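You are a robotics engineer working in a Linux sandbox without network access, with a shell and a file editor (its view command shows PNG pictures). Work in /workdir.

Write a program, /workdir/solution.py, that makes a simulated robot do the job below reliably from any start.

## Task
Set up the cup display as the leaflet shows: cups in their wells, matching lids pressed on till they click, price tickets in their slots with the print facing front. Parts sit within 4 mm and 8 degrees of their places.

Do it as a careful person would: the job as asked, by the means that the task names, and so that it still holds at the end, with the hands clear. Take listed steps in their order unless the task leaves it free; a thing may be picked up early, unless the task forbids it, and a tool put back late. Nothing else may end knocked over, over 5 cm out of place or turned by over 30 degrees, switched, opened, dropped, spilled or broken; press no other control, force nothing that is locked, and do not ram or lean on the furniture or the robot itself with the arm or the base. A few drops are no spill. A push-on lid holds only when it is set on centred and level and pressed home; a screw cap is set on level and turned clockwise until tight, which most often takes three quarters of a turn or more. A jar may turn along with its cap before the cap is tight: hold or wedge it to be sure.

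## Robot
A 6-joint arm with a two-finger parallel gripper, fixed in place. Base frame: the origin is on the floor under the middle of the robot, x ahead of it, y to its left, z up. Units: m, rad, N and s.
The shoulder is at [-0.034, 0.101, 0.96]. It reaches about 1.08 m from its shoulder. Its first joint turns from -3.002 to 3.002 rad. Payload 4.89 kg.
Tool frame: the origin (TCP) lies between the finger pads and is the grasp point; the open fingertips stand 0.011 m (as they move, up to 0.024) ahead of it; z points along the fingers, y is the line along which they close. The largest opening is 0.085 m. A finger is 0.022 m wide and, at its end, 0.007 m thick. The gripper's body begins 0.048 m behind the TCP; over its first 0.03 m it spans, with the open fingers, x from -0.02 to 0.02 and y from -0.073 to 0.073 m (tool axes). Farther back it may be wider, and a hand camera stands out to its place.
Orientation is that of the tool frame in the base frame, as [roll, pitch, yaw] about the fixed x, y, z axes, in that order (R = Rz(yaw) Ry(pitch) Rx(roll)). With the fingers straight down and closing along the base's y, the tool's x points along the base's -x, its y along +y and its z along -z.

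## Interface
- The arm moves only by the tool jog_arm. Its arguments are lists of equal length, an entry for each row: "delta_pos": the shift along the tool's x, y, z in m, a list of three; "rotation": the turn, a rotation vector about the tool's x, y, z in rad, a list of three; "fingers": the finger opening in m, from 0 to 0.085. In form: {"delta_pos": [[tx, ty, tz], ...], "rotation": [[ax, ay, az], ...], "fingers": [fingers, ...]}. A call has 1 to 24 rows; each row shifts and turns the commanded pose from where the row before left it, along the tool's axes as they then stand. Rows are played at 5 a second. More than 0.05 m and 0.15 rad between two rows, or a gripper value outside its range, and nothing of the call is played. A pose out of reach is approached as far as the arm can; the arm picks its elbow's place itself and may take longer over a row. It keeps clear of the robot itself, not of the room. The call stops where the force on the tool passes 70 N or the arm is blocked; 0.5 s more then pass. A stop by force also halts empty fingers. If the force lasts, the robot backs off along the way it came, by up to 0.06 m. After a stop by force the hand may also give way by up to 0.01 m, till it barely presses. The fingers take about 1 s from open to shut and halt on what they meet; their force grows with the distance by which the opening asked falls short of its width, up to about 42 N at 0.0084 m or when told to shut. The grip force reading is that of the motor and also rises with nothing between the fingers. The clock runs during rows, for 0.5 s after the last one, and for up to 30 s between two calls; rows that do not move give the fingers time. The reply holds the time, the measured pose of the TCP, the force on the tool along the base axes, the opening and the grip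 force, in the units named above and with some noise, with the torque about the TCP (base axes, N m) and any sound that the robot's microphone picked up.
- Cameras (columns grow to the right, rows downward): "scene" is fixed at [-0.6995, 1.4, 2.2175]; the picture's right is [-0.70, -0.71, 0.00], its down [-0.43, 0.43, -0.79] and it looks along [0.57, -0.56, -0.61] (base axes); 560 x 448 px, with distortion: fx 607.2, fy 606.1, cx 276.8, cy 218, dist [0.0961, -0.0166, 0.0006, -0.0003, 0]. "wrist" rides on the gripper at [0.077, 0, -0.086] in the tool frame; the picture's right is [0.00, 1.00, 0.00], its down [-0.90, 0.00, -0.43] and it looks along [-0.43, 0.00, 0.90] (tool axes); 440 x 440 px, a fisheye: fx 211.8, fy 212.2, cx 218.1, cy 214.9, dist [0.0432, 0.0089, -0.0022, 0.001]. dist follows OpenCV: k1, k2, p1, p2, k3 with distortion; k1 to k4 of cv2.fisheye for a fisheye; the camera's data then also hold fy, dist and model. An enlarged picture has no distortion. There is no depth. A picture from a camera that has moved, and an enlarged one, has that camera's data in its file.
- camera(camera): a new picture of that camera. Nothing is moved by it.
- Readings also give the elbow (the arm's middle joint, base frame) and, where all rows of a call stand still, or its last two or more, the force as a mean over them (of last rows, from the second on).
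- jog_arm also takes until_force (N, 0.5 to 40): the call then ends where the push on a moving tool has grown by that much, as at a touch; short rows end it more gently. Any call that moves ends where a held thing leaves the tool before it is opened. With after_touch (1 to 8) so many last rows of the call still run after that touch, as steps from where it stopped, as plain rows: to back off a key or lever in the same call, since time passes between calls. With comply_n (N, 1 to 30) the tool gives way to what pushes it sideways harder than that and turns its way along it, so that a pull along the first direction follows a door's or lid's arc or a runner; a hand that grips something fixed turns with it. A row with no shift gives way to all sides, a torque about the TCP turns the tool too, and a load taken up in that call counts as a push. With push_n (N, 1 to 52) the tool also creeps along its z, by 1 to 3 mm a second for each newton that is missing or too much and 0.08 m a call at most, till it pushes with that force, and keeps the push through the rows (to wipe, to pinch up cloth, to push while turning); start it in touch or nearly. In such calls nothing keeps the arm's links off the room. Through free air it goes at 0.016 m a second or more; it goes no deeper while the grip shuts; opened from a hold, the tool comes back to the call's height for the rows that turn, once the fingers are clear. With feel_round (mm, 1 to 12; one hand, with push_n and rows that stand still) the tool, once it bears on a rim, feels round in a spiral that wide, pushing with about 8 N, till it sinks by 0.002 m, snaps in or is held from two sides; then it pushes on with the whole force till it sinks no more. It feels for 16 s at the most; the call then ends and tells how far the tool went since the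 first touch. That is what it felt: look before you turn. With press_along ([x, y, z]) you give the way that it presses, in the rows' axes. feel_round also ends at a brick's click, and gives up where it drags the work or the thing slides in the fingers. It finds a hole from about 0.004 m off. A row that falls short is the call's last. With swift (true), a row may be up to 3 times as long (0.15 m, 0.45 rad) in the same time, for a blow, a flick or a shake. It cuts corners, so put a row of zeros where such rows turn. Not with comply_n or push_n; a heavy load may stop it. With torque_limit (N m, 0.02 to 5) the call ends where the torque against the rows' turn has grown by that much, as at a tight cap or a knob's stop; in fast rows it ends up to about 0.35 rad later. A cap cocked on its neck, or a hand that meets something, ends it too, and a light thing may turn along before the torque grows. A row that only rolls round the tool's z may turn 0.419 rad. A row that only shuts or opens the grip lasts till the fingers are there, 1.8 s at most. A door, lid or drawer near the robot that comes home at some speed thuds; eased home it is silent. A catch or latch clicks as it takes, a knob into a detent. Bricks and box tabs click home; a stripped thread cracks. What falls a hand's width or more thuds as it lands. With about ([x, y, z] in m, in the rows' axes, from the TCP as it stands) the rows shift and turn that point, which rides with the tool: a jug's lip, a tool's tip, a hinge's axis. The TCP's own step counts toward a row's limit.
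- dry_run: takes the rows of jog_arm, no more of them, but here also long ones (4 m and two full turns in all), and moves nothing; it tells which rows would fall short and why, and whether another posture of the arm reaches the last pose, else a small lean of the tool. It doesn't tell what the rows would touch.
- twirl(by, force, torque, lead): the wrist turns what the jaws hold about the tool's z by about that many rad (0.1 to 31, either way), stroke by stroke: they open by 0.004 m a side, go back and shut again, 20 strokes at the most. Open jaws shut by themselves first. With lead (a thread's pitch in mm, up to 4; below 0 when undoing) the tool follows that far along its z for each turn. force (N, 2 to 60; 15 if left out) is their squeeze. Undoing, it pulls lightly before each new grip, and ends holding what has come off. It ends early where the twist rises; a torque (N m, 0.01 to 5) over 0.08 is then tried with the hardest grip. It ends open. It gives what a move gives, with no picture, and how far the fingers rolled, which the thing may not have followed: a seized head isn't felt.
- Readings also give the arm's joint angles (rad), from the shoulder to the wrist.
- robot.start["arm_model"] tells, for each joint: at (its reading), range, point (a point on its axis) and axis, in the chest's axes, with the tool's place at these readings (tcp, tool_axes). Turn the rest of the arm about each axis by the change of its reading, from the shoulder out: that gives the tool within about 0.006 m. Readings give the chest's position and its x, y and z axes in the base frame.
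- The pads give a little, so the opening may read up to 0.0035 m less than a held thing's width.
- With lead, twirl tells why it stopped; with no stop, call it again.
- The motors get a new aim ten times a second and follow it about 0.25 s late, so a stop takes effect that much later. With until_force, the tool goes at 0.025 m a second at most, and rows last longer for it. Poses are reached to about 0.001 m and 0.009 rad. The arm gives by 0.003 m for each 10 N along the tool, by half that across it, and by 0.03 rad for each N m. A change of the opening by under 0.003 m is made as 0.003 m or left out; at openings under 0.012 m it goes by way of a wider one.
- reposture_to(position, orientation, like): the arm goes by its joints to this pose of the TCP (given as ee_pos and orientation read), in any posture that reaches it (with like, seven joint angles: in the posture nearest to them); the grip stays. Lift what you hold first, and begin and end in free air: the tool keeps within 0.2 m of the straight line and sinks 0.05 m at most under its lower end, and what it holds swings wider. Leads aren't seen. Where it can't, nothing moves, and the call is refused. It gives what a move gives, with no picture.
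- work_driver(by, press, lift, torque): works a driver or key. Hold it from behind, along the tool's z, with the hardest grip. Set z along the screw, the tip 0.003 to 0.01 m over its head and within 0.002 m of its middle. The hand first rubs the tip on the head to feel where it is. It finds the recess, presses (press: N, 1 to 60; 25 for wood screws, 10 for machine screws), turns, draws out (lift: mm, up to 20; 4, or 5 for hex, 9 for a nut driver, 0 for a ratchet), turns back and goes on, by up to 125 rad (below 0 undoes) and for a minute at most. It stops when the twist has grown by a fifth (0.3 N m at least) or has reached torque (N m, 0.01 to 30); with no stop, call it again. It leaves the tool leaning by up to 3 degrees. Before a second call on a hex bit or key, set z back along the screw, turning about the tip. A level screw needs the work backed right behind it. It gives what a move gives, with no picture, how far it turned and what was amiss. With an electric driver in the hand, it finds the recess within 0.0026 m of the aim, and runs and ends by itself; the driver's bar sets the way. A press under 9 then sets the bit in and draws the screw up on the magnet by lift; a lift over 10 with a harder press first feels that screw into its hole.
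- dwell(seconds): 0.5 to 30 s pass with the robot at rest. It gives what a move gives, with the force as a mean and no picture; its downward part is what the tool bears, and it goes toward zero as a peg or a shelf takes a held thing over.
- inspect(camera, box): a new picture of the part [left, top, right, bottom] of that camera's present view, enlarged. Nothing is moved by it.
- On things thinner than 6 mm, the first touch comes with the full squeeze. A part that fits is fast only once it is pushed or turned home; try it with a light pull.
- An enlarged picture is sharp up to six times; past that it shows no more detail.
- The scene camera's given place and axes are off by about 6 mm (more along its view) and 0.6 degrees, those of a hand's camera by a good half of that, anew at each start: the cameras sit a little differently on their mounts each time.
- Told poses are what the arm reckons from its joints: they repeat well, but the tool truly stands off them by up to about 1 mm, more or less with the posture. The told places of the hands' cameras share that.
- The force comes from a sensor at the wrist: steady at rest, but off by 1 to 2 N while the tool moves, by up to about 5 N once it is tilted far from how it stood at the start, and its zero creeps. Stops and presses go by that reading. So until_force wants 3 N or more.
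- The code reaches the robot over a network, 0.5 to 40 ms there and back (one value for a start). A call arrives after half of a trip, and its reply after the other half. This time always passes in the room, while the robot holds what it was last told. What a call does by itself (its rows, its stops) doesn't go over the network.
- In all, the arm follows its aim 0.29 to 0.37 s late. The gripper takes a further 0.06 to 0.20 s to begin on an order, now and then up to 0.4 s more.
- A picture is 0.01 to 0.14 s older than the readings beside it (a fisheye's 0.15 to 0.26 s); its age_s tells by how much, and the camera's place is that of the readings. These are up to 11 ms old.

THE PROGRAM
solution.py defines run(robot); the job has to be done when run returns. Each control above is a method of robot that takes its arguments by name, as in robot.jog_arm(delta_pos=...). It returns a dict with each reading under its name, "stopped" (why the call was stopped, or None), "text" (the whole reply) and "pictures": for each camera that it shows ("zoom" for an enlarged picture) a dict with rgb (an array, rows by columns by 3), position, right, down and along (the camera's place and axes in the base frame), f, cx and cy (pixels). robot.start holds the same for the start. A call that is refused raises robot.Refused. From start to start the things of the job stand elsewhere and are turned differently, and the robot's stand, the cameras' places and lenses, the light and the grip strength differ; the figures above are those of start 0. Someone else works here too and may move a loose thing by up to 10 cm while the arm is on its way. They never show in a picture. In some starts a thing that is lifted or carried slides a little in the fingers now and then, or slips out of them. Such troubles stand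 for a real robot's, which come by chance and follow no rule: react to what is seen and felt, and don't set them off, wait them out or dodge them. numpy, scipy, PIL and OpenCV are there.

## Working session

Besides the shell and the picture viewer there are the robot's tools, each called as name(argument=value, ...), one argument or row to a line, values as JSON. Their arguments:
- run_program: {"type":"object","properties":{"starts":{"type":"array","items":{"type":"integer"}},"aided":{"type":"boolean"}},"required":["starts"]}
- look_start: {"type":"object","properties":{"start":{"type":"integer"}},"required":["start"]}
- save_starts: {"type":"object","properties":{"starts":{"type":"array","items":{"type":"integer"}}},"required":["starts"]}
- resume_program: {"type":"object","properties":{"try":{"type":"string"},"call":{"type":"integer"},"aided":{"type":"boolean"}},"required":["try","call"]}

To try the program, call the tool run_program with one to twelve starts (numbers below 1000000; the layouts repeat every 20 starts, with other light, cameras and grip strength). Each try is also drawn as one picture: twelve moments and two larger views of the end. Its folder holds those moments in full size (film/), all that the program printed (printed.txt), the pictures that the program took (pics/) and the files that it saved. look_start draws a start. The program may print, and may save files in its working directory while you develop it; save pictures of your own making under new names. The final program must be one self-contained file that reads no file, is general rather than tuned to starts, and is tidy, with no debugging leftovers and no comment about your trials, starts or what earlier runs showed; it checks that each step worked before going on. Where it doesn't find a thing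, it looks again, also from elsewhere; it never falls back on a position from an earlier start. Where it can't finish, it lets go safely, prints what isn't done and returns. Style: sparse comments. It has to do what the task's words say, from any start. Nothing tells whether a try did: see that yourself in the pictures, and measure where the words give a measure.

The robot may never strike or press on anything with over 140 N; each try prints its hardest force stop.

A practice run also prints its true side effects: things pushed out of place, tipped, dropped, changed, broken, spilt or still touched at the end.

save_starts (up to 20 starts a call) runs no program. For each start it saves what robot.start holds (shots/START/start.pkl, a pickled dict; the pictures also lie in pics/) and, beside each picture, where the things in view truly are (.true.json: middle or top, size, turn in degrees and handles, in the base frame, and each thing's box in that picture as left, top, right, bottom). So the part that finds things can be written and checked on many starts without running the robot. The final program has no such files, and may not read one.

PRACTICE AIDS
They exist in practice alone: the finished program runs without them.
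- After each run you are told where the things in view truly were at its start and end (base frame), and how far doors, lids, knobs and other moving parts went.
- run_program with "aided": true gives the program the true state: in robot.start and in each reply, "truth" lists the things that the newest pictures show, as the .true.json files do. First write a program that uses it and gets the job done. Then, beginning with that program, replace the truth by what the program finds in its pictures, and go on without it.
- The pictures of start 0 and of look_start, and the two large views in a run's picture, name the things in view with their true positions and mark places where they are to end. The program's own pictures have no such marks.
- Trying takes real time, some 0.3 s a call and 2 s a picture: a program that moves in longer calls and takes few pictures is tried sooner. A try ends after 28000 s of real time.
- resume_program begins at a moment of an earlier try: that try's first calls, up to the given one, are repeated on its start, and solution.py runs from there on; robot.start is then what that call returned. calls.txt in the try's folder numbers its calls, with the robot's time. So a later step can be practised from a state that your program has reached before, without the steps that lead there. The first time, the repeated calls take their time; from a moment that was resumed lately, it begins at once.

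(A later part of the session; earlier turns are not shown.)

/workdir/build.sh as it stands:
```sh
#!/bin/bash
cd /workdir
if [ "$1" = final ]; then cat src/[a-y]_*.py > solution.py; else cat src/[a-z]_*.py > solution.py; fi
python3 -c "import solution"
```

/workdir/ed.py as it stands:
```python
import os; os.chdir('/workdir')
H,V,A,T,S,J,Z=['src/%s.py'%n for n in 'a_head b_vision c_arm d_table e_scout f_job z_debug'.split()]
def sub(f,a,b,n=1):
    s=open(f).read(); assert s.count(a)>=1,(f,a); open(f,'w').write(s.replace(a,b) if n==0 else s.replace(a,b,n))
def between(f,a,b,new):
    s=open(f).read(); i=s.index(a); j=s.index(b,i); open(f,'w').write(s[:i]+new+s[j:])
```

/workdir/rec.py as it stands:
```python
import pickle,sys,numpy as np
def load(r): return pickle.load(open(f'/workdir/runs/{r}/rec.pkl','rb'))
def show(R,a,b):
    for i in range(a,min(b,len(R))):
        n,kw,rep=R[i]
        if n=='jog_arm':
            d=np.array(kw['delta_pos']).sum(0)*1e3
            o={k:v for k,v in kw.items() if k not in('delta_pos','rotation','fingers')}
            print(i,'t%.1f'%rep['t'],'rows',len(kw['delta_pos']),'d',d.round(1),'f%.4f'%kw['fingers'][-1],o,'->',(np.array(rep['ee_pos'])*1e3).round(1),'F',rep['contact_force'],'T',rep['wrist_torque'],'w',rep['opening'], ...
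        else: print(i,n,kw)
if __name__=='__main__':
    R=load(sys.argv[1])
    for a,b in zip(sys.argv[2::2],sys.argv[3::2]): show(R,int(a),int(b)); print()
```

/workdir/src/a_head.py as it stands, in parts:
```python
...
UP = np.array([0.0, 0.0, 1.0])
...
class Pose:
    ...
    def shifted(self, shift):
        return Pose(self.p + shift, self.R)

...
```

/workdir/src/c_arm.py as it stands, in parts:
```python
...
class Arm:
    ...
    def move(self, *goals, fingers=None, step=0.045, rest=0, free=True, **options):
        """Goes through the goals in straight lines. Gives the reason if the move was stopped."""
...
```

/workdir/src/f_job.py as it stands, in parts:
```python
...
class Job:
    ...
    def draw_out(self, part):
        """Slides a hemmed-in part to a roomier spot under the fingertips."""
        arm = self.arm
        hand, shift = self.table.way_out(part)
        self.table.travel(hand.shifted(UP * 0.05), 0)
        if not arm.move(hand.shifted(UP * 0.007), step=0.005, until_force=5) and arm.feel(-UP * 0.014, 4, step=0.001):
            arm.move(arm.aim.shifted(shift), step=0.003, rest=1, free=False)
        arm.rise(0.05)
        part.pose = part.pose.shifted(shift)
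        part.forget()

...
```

run_program(
  starts=[17,10,1,4,6,13,15,19],
)

```text
start 17: the program ran to its end; ended at 1019 s after 936 calls; force stops 0; side effects: none; picture: runs/033_start17/film.png
truly, at the start (base frame, m): yellow cup middle [0.76, 0.426, 0.749], turned -90.0 degrees; red cup middle [0.67, 0.357, 0.752], turned -90.0 degrees; green cup middle [0.84, 0.357, 0.754], turned -90.0 degrees; orange cup middle [0.67, 0.44, 0.757], turned -90.0 degrees; blue cup middle [0.84, 0.44, 0.76], turned -90.0 degrees; purple cup middle [0.755, 0.357, 0.762], turned -90.0 degrees; yellow price ticket middle [0.667, 0.115, 0.752], turned -90.0 degrees; red price ticket middle [0.667, -0.016, 0.752], turned -90.0 degrees; green price ticket middle [0.667, 0.245, 0.752], turned -90.0 degrees; orange price ticket middle [0.667, -0.081, 0.752], turned -90.0 degrees; blue price ticket middle [0.667, 0.049, 0.752], turned -90.0 degrees; purple price ticket middle [0.667, 0.18, 0.752], turned -90.0 degrees; yellow lid middle [0.665, -0.278, 0.737], turned -90.0 degrees; red lid middle [0.839, -0.278, 0.737], turned -90.0 degrees; green lid middle [0.752, -0.193, 0.737], turned -90.0 degrees; orange lid middle [0.839, -0.193, 0.737], turned -90.0 degrees
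truly, at the end (base frame, m): yellow cup middle [0.822, 0.252, 0.771], turned -90.0 degrees; red cup middle [0.821, 0.184, 0.774], turned -90.0 degrees; green cup middle [0.821, 0.116, 0.776], turned -90.0 degrees; orange cup middle [0.821, 0.049, 0.779], turned -90.0 degrees; blue cup middle [0.821, -0.019, 0.782], turned -85.0 degrees; purple cup middle [0.822, -0.089, 0.784], turned -88.0 degrees; yellow price ticket middle [0.751, 0.251, 0.755], turned -90.0 degrees; red price ticket middle [0.753, 0.184, 0.755], turned -90.0 degrees; green price ticket middle [0.751, 0.116, 0.755], turned -90.0 degrees; orange price ticket middle [0.751, 0.049, 0.755], turned -90.0 degrees; blue price ticket middle [0.751, -0.019, 0.755], turned -90.0 degrees; purple price ticket middle [0.751, -0.087, 0.755], turned -90.0 degrees; yellow lid middle [0.822, 0.252, 0.787], turned -89.0 degrees; red lid middle [0.821, 0.184, 0.792], turned -79.0 degrees; green lid middle [0.821, 0.116, 0.797], turned -90.0 degrees; orange lid middle [0.821, 0.049, 0.803], turned -140.0 degrees
blue lid: INJECTED lay
blue ticket: INJECTED lay
green ticket: INJECTED lay
green ticket: the hand has no room to take it
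green ticket: the hand has no room to take it
green ticket: the hand has no room to take it
yellow ticket: INJECTED lay
The display is set up.

start 10: the program ran to its end; ended at 937 s after 865 calls; force stops 0; side effects: none; picture: runs/033_start10/film.png
truly, at the start (base frame, m): yellow cup middle [0.545, 0.33, 0.749], turned -72.0 degrees; red cup middle [0.47, 0.257, 0.752], turned -90.0 degrees; green cup middle [0.64, 0.257, 0.754], turned -90.0 degrees; orange cup middle [0.47, 0.34, 0.757], turned -90.0 degrees; blue cup middle [0.64, 0.34, 0.76], turned -90.0 degrees; purple cup middle [0.555, 0.257, 0.762], turned -90.0 degrees; yellow price ticket middle [0.467, 0.015, 0.752], turned -90.0 degrees; red price ticket middle [0.467, -0.116, 0.752], turned -90.0 degrees; green price ticket middle [0.467, 0.145, 0.752], turned -90.0 degrees; orange price ticket middle [0.467, -0.181, 0.752], turned -90.0 degrees; blue price ticket middle [0.467, -0.051, 0.752], turned -90.0 degrees; purple price ticket middle [0.467, 0.08, 0.752], turned -90.0 degrees; yellow lid middle [0.465, -0.378, 0.737], turned -90.0 degrees; red lid middle [0.639, -0.378, 0.737], turned -90.0 degrees; green lid middle [0.552, -0.293, 0.737], turned -90.0 degrees; orange lid middle [0.639, -0.293, 0.737], turned -90.0 degrees
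truly, at the end (base frame, m): yellow cup middle [0.621, 0.152, 0.771], turned -73.0 degrees; red cup middle [0.622, 0.084, 0.774], turned -90.0 degrees; green cup middle [0.621, 0.015, 0.776], turned -90.0 degrees; orange cup middle [0.622, -0.053, 0.779], turned -89.0 degrees; blue cup middle [0.621, -0.12, 0.782], turned -90.0 degrees; purple cup middle [0.622, -0.188, 0.784], turned -89.0 degrees; yellow price ticket middle [0.551, 0.152, 0.755], turned -90.0 degrees; red price ticket middle [0.551, 0.085, 0.755], turned -90.0 degrees; green price ticket middle [0.551, 0.016, 0.755], turned -90.0 degrees; orange price ticket middle [0.551, -0.052, 0.755], turned -90.0 degrees; blue price ticket middle [0.551, -0.12, 0.755], turned -90.0 degrees; purple price ticket middle [0.551, -0.187, 0.755], turned -90.0 degrees; yellow lid middle [0.621, 0.152, 0.787], turned -90.0 degrees; red lid middle [0.622, 0.084, 0.792], turned -70.0 degrees; green lid middle [0.621, 0.015, 0.797], turned -90.0 degrees; orange lid middle [0.622, -0.053, 0.803], turned -130.0 degrees
green ticket: INJECTED lay
green ticket: the hand has no room to take it
green ticket: the hand has no room to take it
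green ticket: the hand has no room to take it
green ticket: the way was cut short: stopped in row 14: the held thing left the tool; the commanded pose is no
red ticket: INJECTED lay
red ticket: the hand has no room to take it
red ticket: the hand has no room to take it
red ticket: the hand has no room to take it
yellow ticket: INJECTED lay
The display is set up.

start 1: the program ran to its end; ended at 710 s after 673 calls; force stops 0; side effects: none; picture: runs/033_start1/film.png
truly, at the start (base frame, m): yellow cup middle [0.636, 0.472, 0.749], turned 77.0 degrees; red cup middle [0.57, 0.407, 0.752], turned -90.0 degrees; green cup middle [0.74, 0.407, 0.754], turned -90.0 degrees; orange cup middle [0.57, 0.49, 0.757], turned -90.0 degrees; blue cup middle [0.74, 0.49, 0.76], turned -90.0 degrees; purple cup middle [0.655, 0.407, 0.762], turned -90.0 degrees; yellow price ticket middle [0.567, 0.165, 0.752], turned -90.0 degrees; red price ticket middle [0.567, 0.034, 0.752], turned -90.0 degrees; green price ticket middle [0.567, 0.295, 0.752], turned -90.0 degrees; orange price ticket middle [0.567, -0.031, 0.752], turned -90.0 degrees; blue price ticket middle [0.567, 0.099, 0.752], turned -90.0 degrees; purple price ticket middle [0.567, 0.23, 0.752], turned -90.0 degrees; yellow lid middle [0.565, -0.228, 0.737], turned -90.0 degrees; red lid middle [0.739, -0.228, 0.737], turned -90.0 degrees; green lid middle [0.652, -0.143, 0.737], turned -90.0 degrees; orange lid middle [0.739, -0.143, 0.737], turned -90.0 degrees
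truly, at the end (base frame, m): yellow cup middle [0.722, 0.302, 0.771], turned 76.0 degrees; red cup middle [0.721, 0.234, 0.774], turned -93.0 degrees; green cup middle [0.721, 0.166, 0.776], turned -140.0 degrees; orange cup middle [0.721, 0.099, 0.779], turned -90.0 degrees; blue cup middle [0.72, 0.031, 0.782], turned -88.0 degrees; purple cup middle [0.722, -0.038, 0.784], turned -92.0 degrees; yellow price ticket middle [0.651, 0.301, 0.755], turned -90.0 degrees; red price ticket middle [0.651, 0.234, 0.755], turned -90.0 degrees; green price ticket middle [0.651, 0.166, 0.755], turned -90.0 degrees; orange price ticket middle [0.651, 0.099, 0.755], turned -90.0 degrees; blue price ticket middle [0.651, 0.031, 0.755], turned -90.0 degrees; purple price ticket middle [0.651, -0.037, 0.755], turned -90.0 degrees; yellow lid middle [0.722, 0.302, 0.787], turned -90.0 degrees; red lid middle [0.721, 0.234, 0.792], turned -170.0 degrees; green lid middle [0.721, 0.166, 0.797], turned -90.0 degrees; orange lid middle [0.721, 0.099, 0.803], turned -140.0 degrees
blue lid: INJECTED lay
red lid: INJECTED lay
The display is set up.

start 4: the program ran to its end; ended at 1054 s after 962 calls; force stops 0; side effects: none; picture: runs/033_start4/film.png
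truly, at the start (base frame, m): yellow cup middle [0.605, 0.44, 0.749], turned -90.0 degrees; red cup middle [0.502, 0.344, 0.752], turned 43.0 degrees; green cup middle [0.69, 0.357, 0.754], turned -90.0 degrees; orange cup middle [0.52, 0.44, 0.757], turned -90.0 degrees; blue cup middle [0.69, 0.44, 0.76], turned -90.0 degrees; purple cup middle [0.605, 0.357, 0.762], turned -90.0 degrees; yellow price ticket middle [0.517, 0.115, 0.752], turned -90.0 degrees; red price ticket middle [0.517, -0.016, 0.752], turned -90.0 degrees; green price ticket middle [0.517, 0.245, 0.752], turned -90.0 degrees; orange price ticket middle [0.517, -0.081, 0.752], turned -90.0 degrees; blue price ticket middle [0.517, 0.049, 0.752], turned -90.0 degrees; purple price ticket middle [0.517, 0.18, 0.752], turned -90.0 degrees; yellow lid middle [0.515, -0.278, 0.737], turned -90.0 degrees; red lid middle [0.689, -0.278, 0.737], turned -90.0 degrees; green lid middle [0.602, -0.193, 0.737], turned -90.0 degrees; orange lid middle [0.689, -0.193, 0.737], turned -90.0 degrees
truly, at the end (base frame, m): yellow cup middle [0.671, 0.251, 0.771], turned -90.0 degrees; red cup middle [0.67, 0.183, 0.774], turned 44.0 degrees; green cup middle [0.671, 0.115, 0.776], turned -91.0 degrees; orange cup middle [0.671, 0.049, 0.779], turned -88.0 degrees; blue cup middle [0.671, -0.02, 0.782], turned -90.0 degrees; purple cup middle [0.672, -0.088, 0.784], turned -90.0 degrees; yellow price ticket middle [0.601, 0.252, 0.755], turned -90.0 degrees; red price ticket middle [0.601, 0.184, 0.755], turned -90.0 degrees; green price ticket middle [0.601, 0.116, 0.755], turned -90.0 degrees; orange price ticket middle [0.601, 0.047, 0.755], turned -90.0 degrees; blue price ticket middle [0.601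, -0.02, 0.755], turned -90.0 degrees; purple price ticket middle [0.601, -0.088, 0.755], turned -90.0 degrees; yellow lid middle [0.671, 0.251, 0.787], turned -90.0 degrees; red lid middle [0.67, 0.183, 0.792], turned -59.0 degrees; green lid middle [0.671, 0.115, 0.797], turned -90.0 degrees; orange lid middle [0.671, 0.049, 0.803], turned -128.0 degrees
orange ticket: INJECTED lay
orange ticket: the hand has no room to take it
orange ticket: the hand has no room to take it
orange ticket: the hand has no room to take it
green ticket: INJECTED lay
green ticket: the hand has no room to take it
green ticket: the hand has no room to take it
green ticket: the hand has no room to take it
red ticket: INJECTED lay
red ticket: the hand has no room to take it
red ticket: the hand has no room to take it
The display is set up.

start 6: the program ran to its end; ended at 1043 s after 943 calls; force stops 0; side effects: none; picture: runs/033_start6/film.png
truly, at the start (base frame, m): yellow cup middle [0.655, 0.39, 0.749], turned -90.0 degrees; red cup middle [0.57, 0.307, 0.752], turned -90.0 degrees; green cup middle [0.754, 0.321, 0.754], turned -56.0 degrees; orange cup middle [0.561, 0.378, 0.757], turned -9.0 degrees; blue cup middle [0.74, 0.39, 0.76], turned -90.0 degrees; purple cup middle [0.655, 0.307, 0.762], turned -90.0 degrees; yellow price ticket middle [0.567, 0.065, 0.752], turned -90.0 degrees; red price ticket middle [0.567, -0.066, 0.752], turned -90.0 degrees; green price ticket middle [0.567, 0.195, 0.752], turned -90.0 degrees; orange price ticket middle [0.567, -0.131, 0.752], turned -90.0 degrees; blue price ticket middle [0.567, -0.001, 0.752], turned -90.0 degrees; purple price ticket middle [0.567, 0.13, 0.752], turned -90.0 degrees; yellow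 lid middle [0.565, -0.328, 0.737], turned -90.0 degrees; red lid middle [0.739, -0.328, 0.737], turned -90.0 degrees; green lid middle [0.652, -0.243, 0.737], turned -90.0 degrees; orange lid middle [0.739, -0.243, 0.737], turned -90.0 degrees
truly, at the end (base frame, m): yellow cup middle [0.721, 0.202, 0.771], turned -89.0 degrees; red cup middle [0.722, 0.134, 0.774], turned -91.0 degrees; green cup middle [0.721, 0.067, 0.776], turned -56.0 degrees; orange cup middle [0.72, -0.002, 0.779], turned -10.0 degrees; blue cup middle [0.721, -0.069, 0.782], turned -88.0 degrees; purple cup middle [0.723, -0.138, 0.784], turned -72.0 degrees; yellow price ticket middle [0.651, 0.202, 0.755], turned -90.0 degrees; red price ticket middle [0.651, 0.133, 0.755], turned -90.0 degrees; green price ticket middle [0.653, 0.066, 0.755], turned -90.0 degrees; orange price ticket middle [0.651, -0.001, 0.755], turned -90.0 degrees; blue price ticket middle [0.653, -0.07, 0.755], turned -90.0 degrees; purple price ticket middle [0.651, -0.137, 0.755], turned -90.0 degrees; yellow lid middle [0.721, 0.202, 0.787], turned -90.0 degrees; red lid middle [0.722, 0.134, 0.792], turned -70.0 degrees; green lid middle [0.721, 0.067, 0.797], turned -90.0 degrees; orange lid middle [0.72, -0.002, 0.803], turned -130.0 degrees
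blue ticket: INJECTED lay
blue ticket: the way was cut short: stopped in row 13: the held thing left the tool; the commanded pose is now
green ticket: INJECTED lay
green ticket: the hand has no room to take it
green ticket: the hand has no room to take it
green ticket: the hand has no room to take it
red ticket: INJECTED lay
red ticket: the hand has no room to take it
red ticket: the hand has no room to take it
yellow ticket: the way was cut short: stopped in row 5: the held thing left the tool; the commanded pose is no
The display is set up.

start 13: the program ran to its end; ended at 648 s after 636 calls; force stops 0; side effects: none; picture: runs/033_start13/film.png
truly, at the start (base frame, m): yellow cup middle [0.755, 0.49, 0.749], turned -90.0 degrees; red cup middle [0.67, 0.407, 0.752], turned -90.0 degrees; green cup middle [0.84, 0.407, 0.754], turned -90.0 degrees; orange cup middle [0.67, 0.49, 0.757], turned -90.0 degrees; blue cup middle [0.84, 0.49, 0.76], turned -90.0 degrees; purple cup middle [0.755, 0.407, 0.762], turned -90.0 degrees; yellow price ticket middle [0.667, 0.165, 0.752], turned -90.0 degrees; red price ticket middle [0.667, 0.034, 0.752], turned -90.0 degrees; green price ticket middle [0.667, 0.295, 0.752], turned -90.0 degrees; orange price ticket middle [0.667, -0.031, 0.752], turned -90.0 degrees; blue price ticket middle [0.667, 0.099, 0.752], turned -90.0 degrees; purple price ticket middle [0.667, 0.23, 0.752], turned -90.0 degrees; yellow lid middle [0.665, -0.228, 0.737], turned -90.0 degrees; red lid middle [0.839, -0.228, 0.737], turned -90.0 degrees; green lid middle [0.752, -0.143, 0.737], turned -90.0 degrees; orange lid middle [0.839, -0.143, 0.737], turned -90.0 degrees
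truly, at the end (base frame, m): yellow cup middle [0.821, 0.301, 0.771], turned -91.0 degrees; red cup middle [0.821, 0.233, 0.774], turned -90.0 degrees; green cup middle [0.822, 0.167, 0.776], turned -90.0 degrees; orange cup middle [0.82, 0.098, 0.779], turned -90.0 degrees; blue cup middle [0.821, 0.031, 0.782], turned -50.0 degrees; purple cup middle [0.822, -0.038, 0.784], turned -90.0 degrees; yellow price ticket middle [0.751, 0.301, 0.755], turned -91.0 degrees; red price ticket middle [0.751, 0.234, 0.755], turned -90.0 degrees; green price ticket middle [0.752, 0.166, 0.755], turned -90.0 degrees; orange price ticket middle [0.751, 0.098, 0.755], turned -90.0 degrees; blue price ticket middle [0.751, 0.031, 0.755], turned -90.0 degrees; purple price ticket middle [0.751, -0.037, 0.755], turned -90.0 degrees; yellow lid middle [0.821, 0.301, 0.787], turned -90.0 degrees; red lid middle [0.821, 0.233, 0.792], turned -60.0 degrees; green lid middle [0.822, 0.167, 0.797], turned -90.0 degrees; orange lid middle [0.82, 0.098, 0.803], turned -130.0 degrees
yellow ticket: INJECTED lay
yellow ticket: the hand has no room to take it
yellow ticket: the hand has no room to take it
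The display is set up.

start 15: the program ran to its end; ended at 786 s after 784 calls; force stops 0; side effects: none; picture: runs/033_start15/film.png
truly, at the start (base frame, m): yellow cup middle [0.74, 0.347, 0.749], turned 1.0 degrees; red cup middle [0.67, 0.257, 0.752], turned -90.0 degrees; green cup middle [0.84, 0.257, 0.754], turned -90.0 degrees; orange cup middle [0.67, 0.34, 0.757], turned -90.0 degrees; blue cup middle [0.84, 0.34, 0.76], turned -90.0 degrees; purple cup middle [0.755, 0.257, 0.762], turned -90.0 degrees; yellow price ticket middle [0.667, 0.015, 0.752], turned -90.0 degrees; red price ticket middle [0.667, -0.116, 0.752], turned -90.0 degrees; green price ticket middle [0.667, 0.145, 0.752], turned -90.0 degrees; orange price ticket middle [0.667, -0.181, 0.752], turned -90.0 degrees; blue price ticket middle [0.667, -0.051, 0.752], turned -90.0 degrees; purple price ticket middle [0.667, 0.08, 0.752], turned -90.0 degrees; yellow lid middle [0.681, -0.374, 0.737], turned 92.0 degrees; red lid middle [0.839, -0.378, 0.737], turned -90.0 degrees; green lid middle [0.752, -0.293, 0.737], turned -90.0 degrees; orange lid middle [0.839, -0.293, 0.737], turned -90.0 degrees
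truly, at the end (base frame, m): yellow cup middle [0.821, 0.152, 0.771], turned 2.0 degrees; red cup middle [0.82, 0.083, 0.774], turned -89.0 degrees; green cup middle [0.821, 0.015, 0.776], turned -90.0 degrees; orange cup middle [0.822, -0.051, 0.779], turned -86.0 degrees; blue cup middle [0.821, -0.12, 0.782], turned -90.0 degrees; purple cup middle [0.822, -0.187, 0.784], turned -91.0 degrees; yellow price ticket middle [0.751, 0.152, 0.755], turned -90.0 degrees; red price ticket middle [0.753, 0.084, 0.755], turned -90.0 degrees; green price ticket middle [0.751, 0.016, 0.755], turned -90.0 degrees; orange price ticket middle [0.751, -0.052, 0.755], turned -90.0 degrees; blue price ticket middle [0.751, -0.119, 0.755], turned -90.0 degrees; purple price ticket middle [0.751, -0.188, 0.755], turned -90.0 degrees; yellow lid middle [0.821, 0.152, 0.787], turned 92.0 degrees; red lid middle [0.82, 0.083, 0.792], turned -60.0 degrees; green lid middle [0.821, 0.015, 0.797], turned -90.0 degrees; orange lid middle [0.822, -0.051, 0.803], turned -126.0 degrees
orange ticket: INJECTED lay
yellow ticket: INJECTED lay
yellow ticket: the hand has no room to take it
yellow ticket: the hand has no room to take it
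yellow ticket: the hand has no room to take it
yellow ticket: the way was cut short: stopped in row 7: the held thing left the tool; the commanded pose is no
The display is set up.

start 19: the program ran to its end; ended at 679 s after 644 calls; force stops 0; side effects: none; picture: runs/033_start19/film.png
truly, at the start (base frame, m): yellow cup middle [0.74, 0.432, 0.749], turned 8.0 degrees; red cup middle [0.687, 0.33, 0.752], turned -138.0 degrees; green cup middle [0.83, 0.342, 0.754], turned 105.0 degrees; orange cup middle [0.67, 0.44, 0.757], turned -90.0 degrees; blue cup middle [0.834, 0.421, 0.76], turned 8.0 degrees; purple cup middle [0.755, 0.357, 0.762], turned -90.0 degrees; yellow price ticket middle [0.667, 0.115, 0.752], turned -90.0 degrees; red price ticket middle [0.667, -0.016, 0.752], turned -90.0 degrees; green price ticket middle [0.667, 0.245, 0.752], turned -90.0 degrees; orange price ticket middle [0.667, -0.081, 0.752], turned -90.0 degrees; blue price ticket middle [0.667, 0.049, 0.752], turned -90.0 degrees; purple price ticket middle [0.667, 0.18, 0.752], turned -90.0 degrees; yellow lid middle [0.665, -0.278, 0.737], turned -90.0 degrees; red lid middle [0.839, -0.278, 0.737], turned -90.0 degrees; green lid middle [0.752, -0.193, 0.737], turned -90.0 degrees; orange lid middle [0.839, -0.193, 0.737], turned -90.0 degrees
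truly, at the end (base frame, m): yellow cup middle [0.82, 0.252, 0.771], turned 9.0 degrees; red cup middle [0.821, 0.184, 0.774], turned -136.0 degrees; green cup middle [0.82, 0.116, 0.776], turned 105.0 degrees; orange cup middle [0.821, 0.048, 0.779], turned -89.0 degrees; blue cup middle [0.822, -0.02, 0.782], turned 8.0 degrees; purple cup middle [0.823, -0.087, 0.784], turned -135.0 degrees; yellow price ticket middle [0.751, 0.252, 0.755], turned -90.0 degrees; red price ticket middle [0.751, 0.184, 0.755], turned -90.0 degrees; green price ticket middle [0.751, 0.116, 0.755], turned -90.0 degrees; orange price ticket middle [0.751, 0.049, 0.755], turned -90.0 degrees; blue price ticket middle [0.751, -0.019, 0.755], turned -90.0 degrees; purple price ticket middle [0.751, -0.088, 0.755], turned -90.0 degrees; yellow lid middle [0.82, 0.252, 0.787], turned -61.0 degrees; red lid middle [0.821, 0.184, 0.792], turned -70.0 degrees; green lid middle [0.82, 0.116, 0.797], turned -90.0 degrees; orange lid middle [0.821, 0.048, 0.803], turned -169.0 degrees
orange lid: INJECTED lay
yellow lid: the way was cut short: stopped in row 6: the held thing left the tool; the commanded pose is now t
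blue ticket: the way was cut short: stopped in row 4: the held thing left the tool; the commanded pose is now 
The display is set up.
```

```bash
cd /workdir; for s in 17 10 4 6 13 15; do echo "== $s"; grep -m1 survey runs/033_start$s/log.txt | cut -c1-70; grep -E "INJECTED|no room|draw_out|search .*ticket|set_down|close_on False|left the tool" runs/033_start$s/log.txt | cut -c1-150; done
```

```text
== 17
  [23 32s] survey [821.4   82.44 733.14] [ 0.1  0.3 -0. ] mount [-2.62
>> blue lid: INJECTED lay
  [156 262s] set_down [671.12 357.72 737.64] [180.   0.   0.]
  [171 299s] set_down [671.12 357.72 761.44] [84.9 35.2 35.2]
  [186 328s] set_down [671.12 357.72 737.64] [0. 0. 0.]
>> blue ticket: INJECTED lay
  [312 538s] search blue ticket [755.84 -38.59 749.14] [ 11.7  89.4 -11.7]
  [325 566s] set_down [671.07 440.17 734.14] [ 69.3  69.3 -69.3]
  [334 581s] search blue ticket [671.57 441.26 734.14] [ 69.4  69.2 -69.4]
>> green ticket: INJECTED lay
  [389 684s] search green ticket [756.51  94.06 749.14] [ 2.3 90.  -2.3]
>> green ticket: the hand has no room to take it
  [394 700s] draw_out from [756.51  94.06 749.14] to [745.03 121.78 749.14] calls 5
  [401 713s] search green ticket [755.86  96.93 749.14] [ 2.3 90.  -2.3]
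>> green ticket: the hand has no room to take it
  [406 729s] draw_out from [755.86  96.93 749.14] to [744.38 124.65 749.14] calls 5
  [413 741s] search green ticket [754.78 100.24 749.14] [ 2.2 90.  -2.2]
>> green ticket: the hand has no room to take it
  [418 757s] draw_out from [754.78 100.24 749.14] to [743.3  127.95 749.14] calls 5
  [425 769s] search green ticket [753.52 103.79 749.14] [ 2.3 90.  -2.3]
  [438 797s] set_down [671.07 440.17 734.14] [ 69.3  69.3 -69.3]
  [447 813s] search green ticket [671.01 441.1  734.14] [ 68.9  69.5 -68.9]
>> yellow ticket: INJECTED lay
  [506 918s] search yellow ticket [744.63 226.54 749.14] [ 33.   85.5 -33. ]
  [519 943s] set_down [671.12 357.72 734.14] [ 69.3  69.3 -69.3]
  [528 958s] search yellow ticket [671.52 358.19 734.14] [ 68.9  69.5 -68.9]
== 10
  [23 32s] survey [620.8  -16.89 731.93] [0.  0.1 0. ] mount [ 0.11 -1
>> green ticket: INJECTED lay
  [273 453s] search green ticket [555.5   -1.38 747.93] [-6.  89.9  6. ]
>> green ticket: the hand has no room to take it
  [278 469s] draw_out from [555.5   -1.38 747.93] to [544.02  26.34 747.93] calls 5
  [285 481s] search green ticket [554.02   3.19 747.93] [-6.1 89.9  6.1]
>> green ticket: the hand has no room to take it
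  [290 496s] draw_out from [554.02   3.19 747.93] to [542.54  30.9  747.93] calls 5
  [297 508s] search green ticket [552.41   7.69 747.93] [-6.1 89.8  6.1]
>> green ticket: the hand has no room to take it
  [302 524s] draw_out from [552.41   7.69 747.93] to [540.93  35.4  747.93] calls 5
  [309 536s] search green ticket [551.    11.37 747.93] [-6.3 89.8  6.3]
   ! 317 554.4 [0.4878, 0.2698, 0.8285] stopped in row 14: the held thing left the tool; the command None
>> green ticket: the way was cut short: stopped in row 14: the held thing left the tool; the commanded pose is now the measured one
  [324 566s] set_down [470.1  257.8  732.94] [ 55.5  77.  -55.4]
  [333 580s] search green ticket [483.95 239.98 732.93] [ 43.8  82.1 -43.8]
>> red ticket: INJECTED lay
  [370 648s] search red ticket [556.27  75.11 747.93] [-11.6  89.5  11.6]
>> red ticket: the hand has no room to take it
  [375 664s] draw_out from [556.27  75.11 747.93] to [544.78 102.82 747.93] calls 5
  [382 676s] search red ticket [555.74  76.33 747.93] [-11.5  89.5  11.5]
>> red ticket: the hand has no room to take it
  [387 691s] draw_out from [555.74  76.33 747.93] to [544.26 104.04 747.93] calls 5
  [394 703s] search red ticket [555.25  76.76 747.93] [-11.5  89.5  11.5]
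>> red ticket: the hand has no room to take it
  [399 719s] draw_out from [555.25  76.76 747.93] to [543.77 104.48 747.93] calls 5
  [406 731s] search red ticket [554.92  78.42 747.93] [-11.6  89.5  11.6]
  [419 760s] set_down [470.1  257.8  732.93] [ 69.3  69.3 -69.3]
  [428 775s] search red ticket [470.13 258.7  732.93] [ 69.5  69.1 -69.5]
>> yellow ticket: INJECTED lay
  [472 853s] search yellow ticket [553.72 131.8  747.93] [ 12.3  89.4 -12.3]
  [485 880s] set_down [470.1  257.8  732.93] [ 69.3  69.3 -69.3]
  [494 895s] search yellow ticket [470.91 257.85 732.93] [ 68.9  69.5 -68.9]
== 4
  [23 31s] survey [669.53  81.66 733.04] [-0.1  0.2 -0.1] mount [ 0.63
>> orange ticket: INJECTED lay
  [257 417s] search orange ticket [604.11  29.08 749.04] [ 2.6 90.  -2.6]
>> orange ticket: the hand has no room to take it
  [262 433s] draw_out from [604.11  29.08 749.04] to [592.63  56.79 749.04] calls 5
  [269 445s] search orange ticket [603.75  30.1  749.04] [ 2.4 90.  -2.4]
>> orange ticket: the hand has no room to take it
  [274 461s] draw_out from [603.75  30.1  749.04] to [592.27  57.82 749.04] calls 5
  [281 473s] search orange ticket [603.8   30.22 749.04] [ 2.3 90.  -2.3]
>> orange ticket: the hand has no room to take it
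  [286 488s] draw_out from [603.8   30.22 749.04] to [592.32  57.94 749.04] calls 5
  [293 500s] search orange ticket [603.59  30.94 749.04] [ 2.2 90.  -2.2]
  [306 528s] set_down [519.2  439.69 734.04] [ 69.3  69.3 -69.3]
  [314 541s] search orange ticket [518.34 439.89 734.04] [ 69.4  69.2 -69.4]
>> green ticket: INJECTED lay
  [360 629s] search green ticket [603.83  97.13 749.04] [-3. 90.  3.]
>> green ticket: the hand has no room to take it
  [365 645s] draw_out from [603.83  97.13 749.04] to [592.35 124.85 749.04] calls 5
  [372 657s] search green ticket [603.12  98.05 749.04] [-3. 90.  3.]
>> green ticket: the hand has no room to take it
  [377 673s] draw_out from [603.12  98.05 749.04] to [591.64 125.77 749.04] calls 5
  [384 685s] search green ticket [602.67  99.61 749.04] [-2.9 90.   2.9]
>> green ticket: the hand has no room to take it
  [389 701s] draw_out from [602.67  99.61 749.04] to [591.19 127.33 749.04] calls 5
  [396 713s] search green ticket [601.92 101.43 749.04] [-2.9 90.   2.9]
  [400 721s] close_on False w 0.0541 rise 45
  [421 761s] set_down [519.2  439.69 734.04] [ 69.3  69.3 -69.3]
  [430 776s] search green ticket [519.19 439.78 734.04] [ 69.3  69.3 -69.3]
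>> red ticket: INJECTED lay
  [484 872s] search red ticket [602.62 166.65 749.04] [ 1. 90. -1.]
>> red ticket: the hand has no room to take it
  [489 888s] draw_out from [602.62 166.65 749.04] to [591.14 194.36 749.04] calls 5
  [496 900s] search red ticket [601.55 168.27 749.04] [ 1.1 90.  -1.1]
>> red ticket: the hand has no room to take it
  [501 916s] draw_out from [601.55 168.27 749.04] to [590.07 195.98 749.04] calls 5
  [508 928s] search red ticket [600.22 170.19 749.04] [ 1.1 90.  -1.1]
  [521 955s] set_down [519.2  439.69 734.04] [ 69.3  69.3 -69.3]
  [530 970s] search red ticket [519.6  440.17 734.04] [ 69.3  69.3 -69.3]
== 6
  [23 31s] survey [720.48  31.18 733.59] [-0.   0.1  0. ] mount [-0.2 
>> blue ticket: INJECTED lay
  [245 400s] search blue ticket [654.21 -90.34 749.59] [ 9.5 89.6 -9.5]
   ! 253 417.2 [0.5928, 0.1901, 0.8477] stopped in row 13: the held thing left the tool; the command None
>> blue ticket: the way was cut short: stopped in row 13: the held thing left the tool; the commanded pose is now the measured one
  [263 433s] search blue ticket [598.72  88.51 740.87] [-61.8 -63.3 -50.5]
  [276 462s] set_down [ 565.14 -243.46  734.59] [127.3  -0.  127.3]
  [284 475s] search blue ticket [ 564.48 -243.44  734.59] [ -0.8 -90.   -0.8]
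  [300 512s] set_down [570.21 305.85 751.43] [121.2 121.2 -12.2]
  [309 528s] search blue ticket [570.89 321.71 734.59] [ 69.2  69.3 -69.2]
>> green ticket: INJECTED lay
  [364 630s] search green ticket [652.47  53.09 749.59] [-2.4 90.   2.4]
>> green ticket: the hand has no room to take it
  [369 646s] draw_out from [652.47  53.09 749.59] to [640.99  80.81 749.59] calls 5
  [376 658s] search green ticket [651.19  56.84 749.59] [-2.5 90.   2.5]
>> green ticket: the hand has no room to take it
  [381 674s] draw_out from [651.19  56.84 749.59] to [639.71  84.55 749.59] calls 5
  [388 686s] search green ticket [649.67  61.05 749.59] [-2.8 90.   2.8]
>> green ticket: the hand has no room to take it
  [393 701s] draw_out from [649.67  61.05 749.59] to [642.01  79.53 749.59] calls 5
  [400 714s] search green ticket [648.8   63.53 749.59] [-2.8 90.   2.8]
  [413 741s] set_down [570.21 305.85 734.59] [ 69.3  69.3 -69.3]
  [422 757s] search green ticket [570.21 306.28 734.59] [ 69.3  69.2 -69.3]
>> red ticket: INJECTED lay
  [461 829s] search red ticket [650.24 109.76 749.59] [-8.  89.7  8. ]
>> red ticket: the hand has no room to take it
  [466 845s] draw_out from [650.24 109.76 749.59] to [642.58 128.23 749.59] calls 5
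  [473 857s] search red ticket [648.82 112.69 749.59] [-8.1 89.7  8.1]
>> red ticket: the hand has no room to take it
  [478 873s] draw_out from [648.82 112.69 749.59] to [641.17 131.17 749.59] calls 5
  [485 885s] search red ticket [647.18 116.72 749.59] [-7.8 89.8  7.8]
  [499 918s] set_down [570.21 305.85 734.59] [ 69.3  69.3 -69.3]
  [508 932s] search red ticket [569.4  306.26 734.59] [ 69.6  69.1 -69.6]
  [535 983s] search yellow ticket [564.75  63.18 753.76] [ 0.2 -7.6  0.2]
   ! 541 994.3 [0.592, 0.111, 0.8343] stopped in row 5: the held thing left the tool; the commande None
>> yellow ticket: the way was cut short: stopped in row 5: the held thing left the tool; the commanded pose is now the measured one
  [551 1011s] search yellow ticket [564.68  64.55 753.5 ] [ 0.  -0.   0.1]
== 13
  [23 32s] survey [820.35 131.85 733.02] [ 0.   0.1 -0.1] mount [ 0.99
>> yellow ticket: INJECTED lay
  [318 518s] search yellow ticket [754.66 281.86 749.02] [-10.   89.6  10. ]
>> yellow ticket: the hand has no room to take it
  [323 533s] draw_out from [754.66 281.86 749.02] to [743.18 309.57 749.02] calls 5
  [329 544s] search yellow ticket [753.3  284.67 749.02] [-10.2  89.6  10.2]
>> yellow ticket: the hand has no room to take it
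  [334 559s] draw_out from [753.3  284.67 749.02] to [741.82 312.39 749.02] calls 5
  [340 570s] search yellow ticket [752.12 287.76 749.02] [-10.1  89.6  10.1]
  [353 597s] set_down [670.02 406.81 734.02] [ 69.3  69.3 -69.3]
  [361 610s] search yellow ticket [670.03 407.07 734.02] [ 68.8  69.6 -68.8]
== 15
  [23 32s] survey [821.36 -17.31 732.58] [ 0.  0. -0.] mount [-1.54  0
>> orange ticket: INJECTED lay
  [263 412s] search orange ticket [753.68 -68.62 748.58] [ 9.5 89.6 -9.5]
  [276 438s] set_down [671.45 340.52 733.58] [ 69.3  69.3 -69.3]
  [284 451s] search orange ticket [671.35 340.46 733.58] [ 69.5  69.2 -69.5]
>> yellow ticket: INJECTED lay
  [360 578s] search yellow ticket [755.07 134.59 748.58] [-6.7 89.8  6.7]
>> yellow ticket: the hand has no room to take it
  [365 594s] draw_out from [755.07 134.59 748.58] to [743.59 162.3  748.58] calls 5
  [371 603s] search yellow ticket [754.47 136.36 748.58] [-6.5 89.8  6.5]
>> yellow ticket: the hand has no room to take it
  [376 618s] draw_out from [754.47 136.36 748.58] to [742.99 164.08 748.58] calls 5
  [382 627s] search yellow ticket [753.23 139.22 748.58] [-6.4 89.8  6.4]
>> yellow ticket: the hand has no room to take it
  [387 642s] draw_out from [753.23 139.22 748.58] to [741.75 166.94 748.58] calls 5
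  [393 652s] search yellow ticket [750.61 145.69 748.58] [-7.1 89.8  7.1]
   ! 401 666.5 [0.7223, 0.0497, 0.8103] stopped in row 7: the held thing left the tool; the commande None
>> yellow ticket: the way was cut short: stopped in row 7: the held thing left the tool; the commanded pose is now the measured one
  [411 682s] search yellow ticket [715.55  65.39 733.58] [ 1.9 90.  -1.9]
  [424 708s] set_down [671.39 257.47 733.58] [ 69.3  69.3 -69.3]
  [433 723s] search yellow ticket [670.95 257.24 733.58] [ 68.6  69.7 -68.6]
```

```bash
cd /workdir && python3 rec.py 033_start17 389 395 | cut -c1-220;  python3 rec.py 033_start4 257 263 | cut -c1-220; python3 rec.py 033_start4 269 275 | cut -c1-220
```

```text
389 inspect {'camera': 'wrist', 'box': [156, 130, 282, 256]}
390 t690.1 rows 15 d [-30.7 -20.   68.4] f0.0000 {} -> [756.2  93.9 824. ] F [-0.5, -0.4, -0.3] T [0.06, -0.07, 0.01] w 0.0 31.4  
391 t692.6 rows 9 d [-0.1  0.  43. ] f0.0000 {'until_force': 5} -> [757.   94.  780.7] F [-1.4, -0.7, 0.5] T [0.11, -0.23, 0.0] w 0.0 32.1  
392 t695.5 rows 14 d [-0.  0. 14.] f0.0000 {'until_force': 4} -> [756.9  93.9 772.9] F [-1.5, -0.6, 1.1] T [0.07, -0.23, -0.01] w 0.0 33.9 stopped in row 12: the force on the tool changed by as much  
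393 t698.4 rows 11 d [11.5 27.7 -0. ] f0.0000 {} -> [745.5 121.6 773.2] F [-0.8, -0.5, -0.3] T [0.07, -0.15, 0.0] w 0.0 31.8  
394 t700.5 rows 7 d [  0.  -0. -50.] f0.0000 {} -> [745.1 121.9 822.8] F [-1.5, 0.1, -0.3] T [0.0, -0.23, 0.0] w 0.0 31.6  

257 inspect {'camera': 'wrist', 'box': [155, 132, 281, 258]}
258 t422.6 rows 15 d [-25.6 -11.3  57.9] f0.0000 {} -> [603.7  29.  823.9] F [0.0, 0.1, 0.8] T [-0.03, 0.0, 0.02] w 0.0 20.1  
259 t425.1 rows 9 d [-0.3  0.2 43.1] f0.0000 {'until_force': 5} -> [604.4  28.9 781.1] F [0.2, 0.0, 0.7] T [-0.01, 0.01, 0.02] w 0.0 19.6  
260 t427.9 rows 14 d [-0. -0. 14.] f0.0000 {'until_force': 4} -> [604.   28.7 772.7] F [0.1, 0.0, 1.0] T [0.01, 0.02, 0.02] w 0.0 18.9 stopped in row 12: the force on the tool changed by as much  
261 t430.8 rows 11 d [11.5 27.7  0. ] f0.0000 {} -> [592.   56.9 772.8] F [0.5, -0.4, 0.0] T [0.05, 0.08, 0.01] w 0.0 19.8  
262 t432.9 rows 7 d [  0.   0. -50.] f0.0000 {} -> [592.1  56.7 822.6] F [0.2, 0.0, 0.1] T [0.02, 0.04, 0.0] w 0.0 19.8  

269 inspect {'camera': 'wrist', 'box': [155, 131, 282, 257]}
270 t450.5 rows 15 d [-31.6 -25.9  67.1] f0.0000 {} -> [603.3  30.5 823.6] F [0.2, 0.1, 0.6] T [0.01, 0.03, 0.04] w 0.0 23.6  
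271 t452.9 rows 9 d [-0.1 -0.  43. ] f0.0000 {'until_force': 5} -> [603.   30.1 780.4] F [0.2, 0.1, 0.9] T [-0.01, 0.02, 0.04] w 0.0 23.5  
272 t455.8 rows 14 d [-0.  0. 14.] f0.0000 {'until_force': 4} -> [603.5  29.9 772.7] F [0.2, 0.2, 1.3] T [0.01, 0.01, 0.01] w 0.0 18.9 stopped in row 12: the force on the tool changed by as much  
273 t458.7 rows 11 d [11.5 27.7 -0. ] f0.0000 {} -> [591.2  58.3 773. ] F [0.3, -0.2, 0.0] T [0.03, 0.03, 0.01] w 0.0 23.3  
274 t460.7 rows 7 d [  0.  -0. -50.] f0.0000 {} -> [590.9  58.3 822.3] F [0.4, 0.3, -0.3] T [-0.05, 0.06, -0.01] w 0.0 23.7  
```

```bash
cd /workdir && cat > e13.py <<'EOF'
from ed import *
sub(J,'''            arm.move(arm.aim.shifted(shift), step=0.003, rest=1, free=False)
''','''            pressing = arm.aim.shifted(-UP * 0.0015)
            arm.move(pressing, pressing.shifted(shift), step=0.003, rest=1, free=False)
''')
EOF
python3 e13.py && ./build.sh && grep -E "pick .*ticket|weigh_grip|left the tool" runs/033_start10/log.txt | sed -n '/green ticket w 0.04/,+3p' | cut -c1-170;  grep -B4 -A3 "left the tool; the command None" runs/033_start{6,15,10}/log.txt | cut -c1-200
```

```text
  [316 551s] pick green ticket w 0.0442 f 17 yaw 8 lean 0 final False in_hand [11.02 -0.   20.86] [  0. -90.   0.]
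   ! 317 554.4 [0.4878, 0.2698, 0.8285] stopped in row 14: the held thing left the tool; the command None
>> green ticket: the way was cut short: stopped in row 14: the held thing left the tool; the commanded pose is now the measured one
  [320 558s] weigh_grip False w 0.0413 sup [0.08, 0.17, 0.19, 0.16, 0.1, 0.15, 0.12, 0.16, 0.13, 0.17, 0.11, 0.15, 0.14, 0.26] change [ 0. -0.  0.] [0. 0. 0.]
  [340 594s] pick green ticket w 0.0442 f 19 yaw -56 lean -52 final True in_hand [-4.36  0.   29.63] [  -0.  -141.6    0. ]
  [343 601s] weigh_grip True w 0.0442 sup [0.94, 0.93] change [-0.11  0.34  0.99] [ 0.1 -1.1 -0. ]
  [355 620s] pick red ticket w 0.0019 f 31 yaw -90 lean 0 final True in_hand [ 0.09 -0.   29.86] [-127.3 -127.3    0. ]
  [413 747s] pick red ticket w 0.0442 f 17 yaw 15 lean 17 final False in_hand [10.79  0.   21.61] [  0.  -72.8  -0. ]
runs/033_start6/log.txt-  [245 400s] search blue ticket [654.21 -90.34 749.59] [ 9.5 89.6 -9.5]
runs/033_start6/log.txt-  [247 404s] confirm blue ticket True sup [1.0] [654.75 -90.54 748.99] [ 9.4 89.6 -9.4]
runs/033_start6/log.txt-  [252 414s] close_on True w 0.0441 rise 45
runs/033_start6/log.txt-  [252 414s] pick blue ticket w 0.0441 f 12 yaw -12 lean -6 final False in_hand [-20.9    0.    18.66] [  0.  -95.7   0. ]
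runs/033_start6/log.txt:   ! 253 417.2 [0.5928, 0.1901, 0.8477] stopped in row 13: the held thing left the tool; the command None
runs/033_start6/log.txt->> blue ticket: the way was cut short: stopped in row 13: the held thing left the tool; the commanded pose is now the measured one
runs/033_start6/log.txt-  [263 433s] locate blue ticket at [594.09  90.62 748.59] True sup [0.14, 0.2, 0.21, 0.85, 0.85, 0.34, 0.85, 0.37, 0.39, -0.86, -0.86, -0.37, -0.86, -0.36, -0.38] [598.72  88.5
runs/033_start6/log.txt-  [263 433s] search blue ticket [598.72  88.51 740.87] [-61.8 -63.3 -50.5]
--
runs/033_start10/log.txt-  [309 536s] search green ticket [551.    11.37 747.93] [-6.3 89.8  6.3]
runs/033_start10/log.txt-  [311 540s] confirm green ticket True sup [1.0] [550.81  11.05 747.54] [-6.2 89.8  6.2]
runs/033_start10/log.txt-  [316 551s] close_on True w 0.0442 rise 60
runs/033_start10/log.txt-  [316 551s] pick green ticket w 0.0442 f 17 yaw 8 lean 0 final False in_hand [11.02 -0.   20.86] [  0. -90.   0.]
runs/033_start10/log.txt:   ! 317 554.4 [0.4878, 0.2698, 0.8285] stopped in row 14: the held thing left the tool; the command None
runs/033_start10/log.txt->> green ticket: the way was cut short: stopped in row 14: the held thing left the tool; the commanded pose is now the measured one
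runs/033_start10/log.txt-  [320 558s] weigh_grip False w 0.0413 sup [0.08, 0.17, 0.19, 0.16, 0.1, 0.15, 0.12, 0.16, 0.13, 0.17, 0.11, 0.15, 0.14, 0.26] change [ 0. -0.  0.] [0. 0. 0.]
runs/033_start10/log.txt-  [324 566s] set_down [470.1  257.8  732.94] [ 55.5  77.  -55.4]
```

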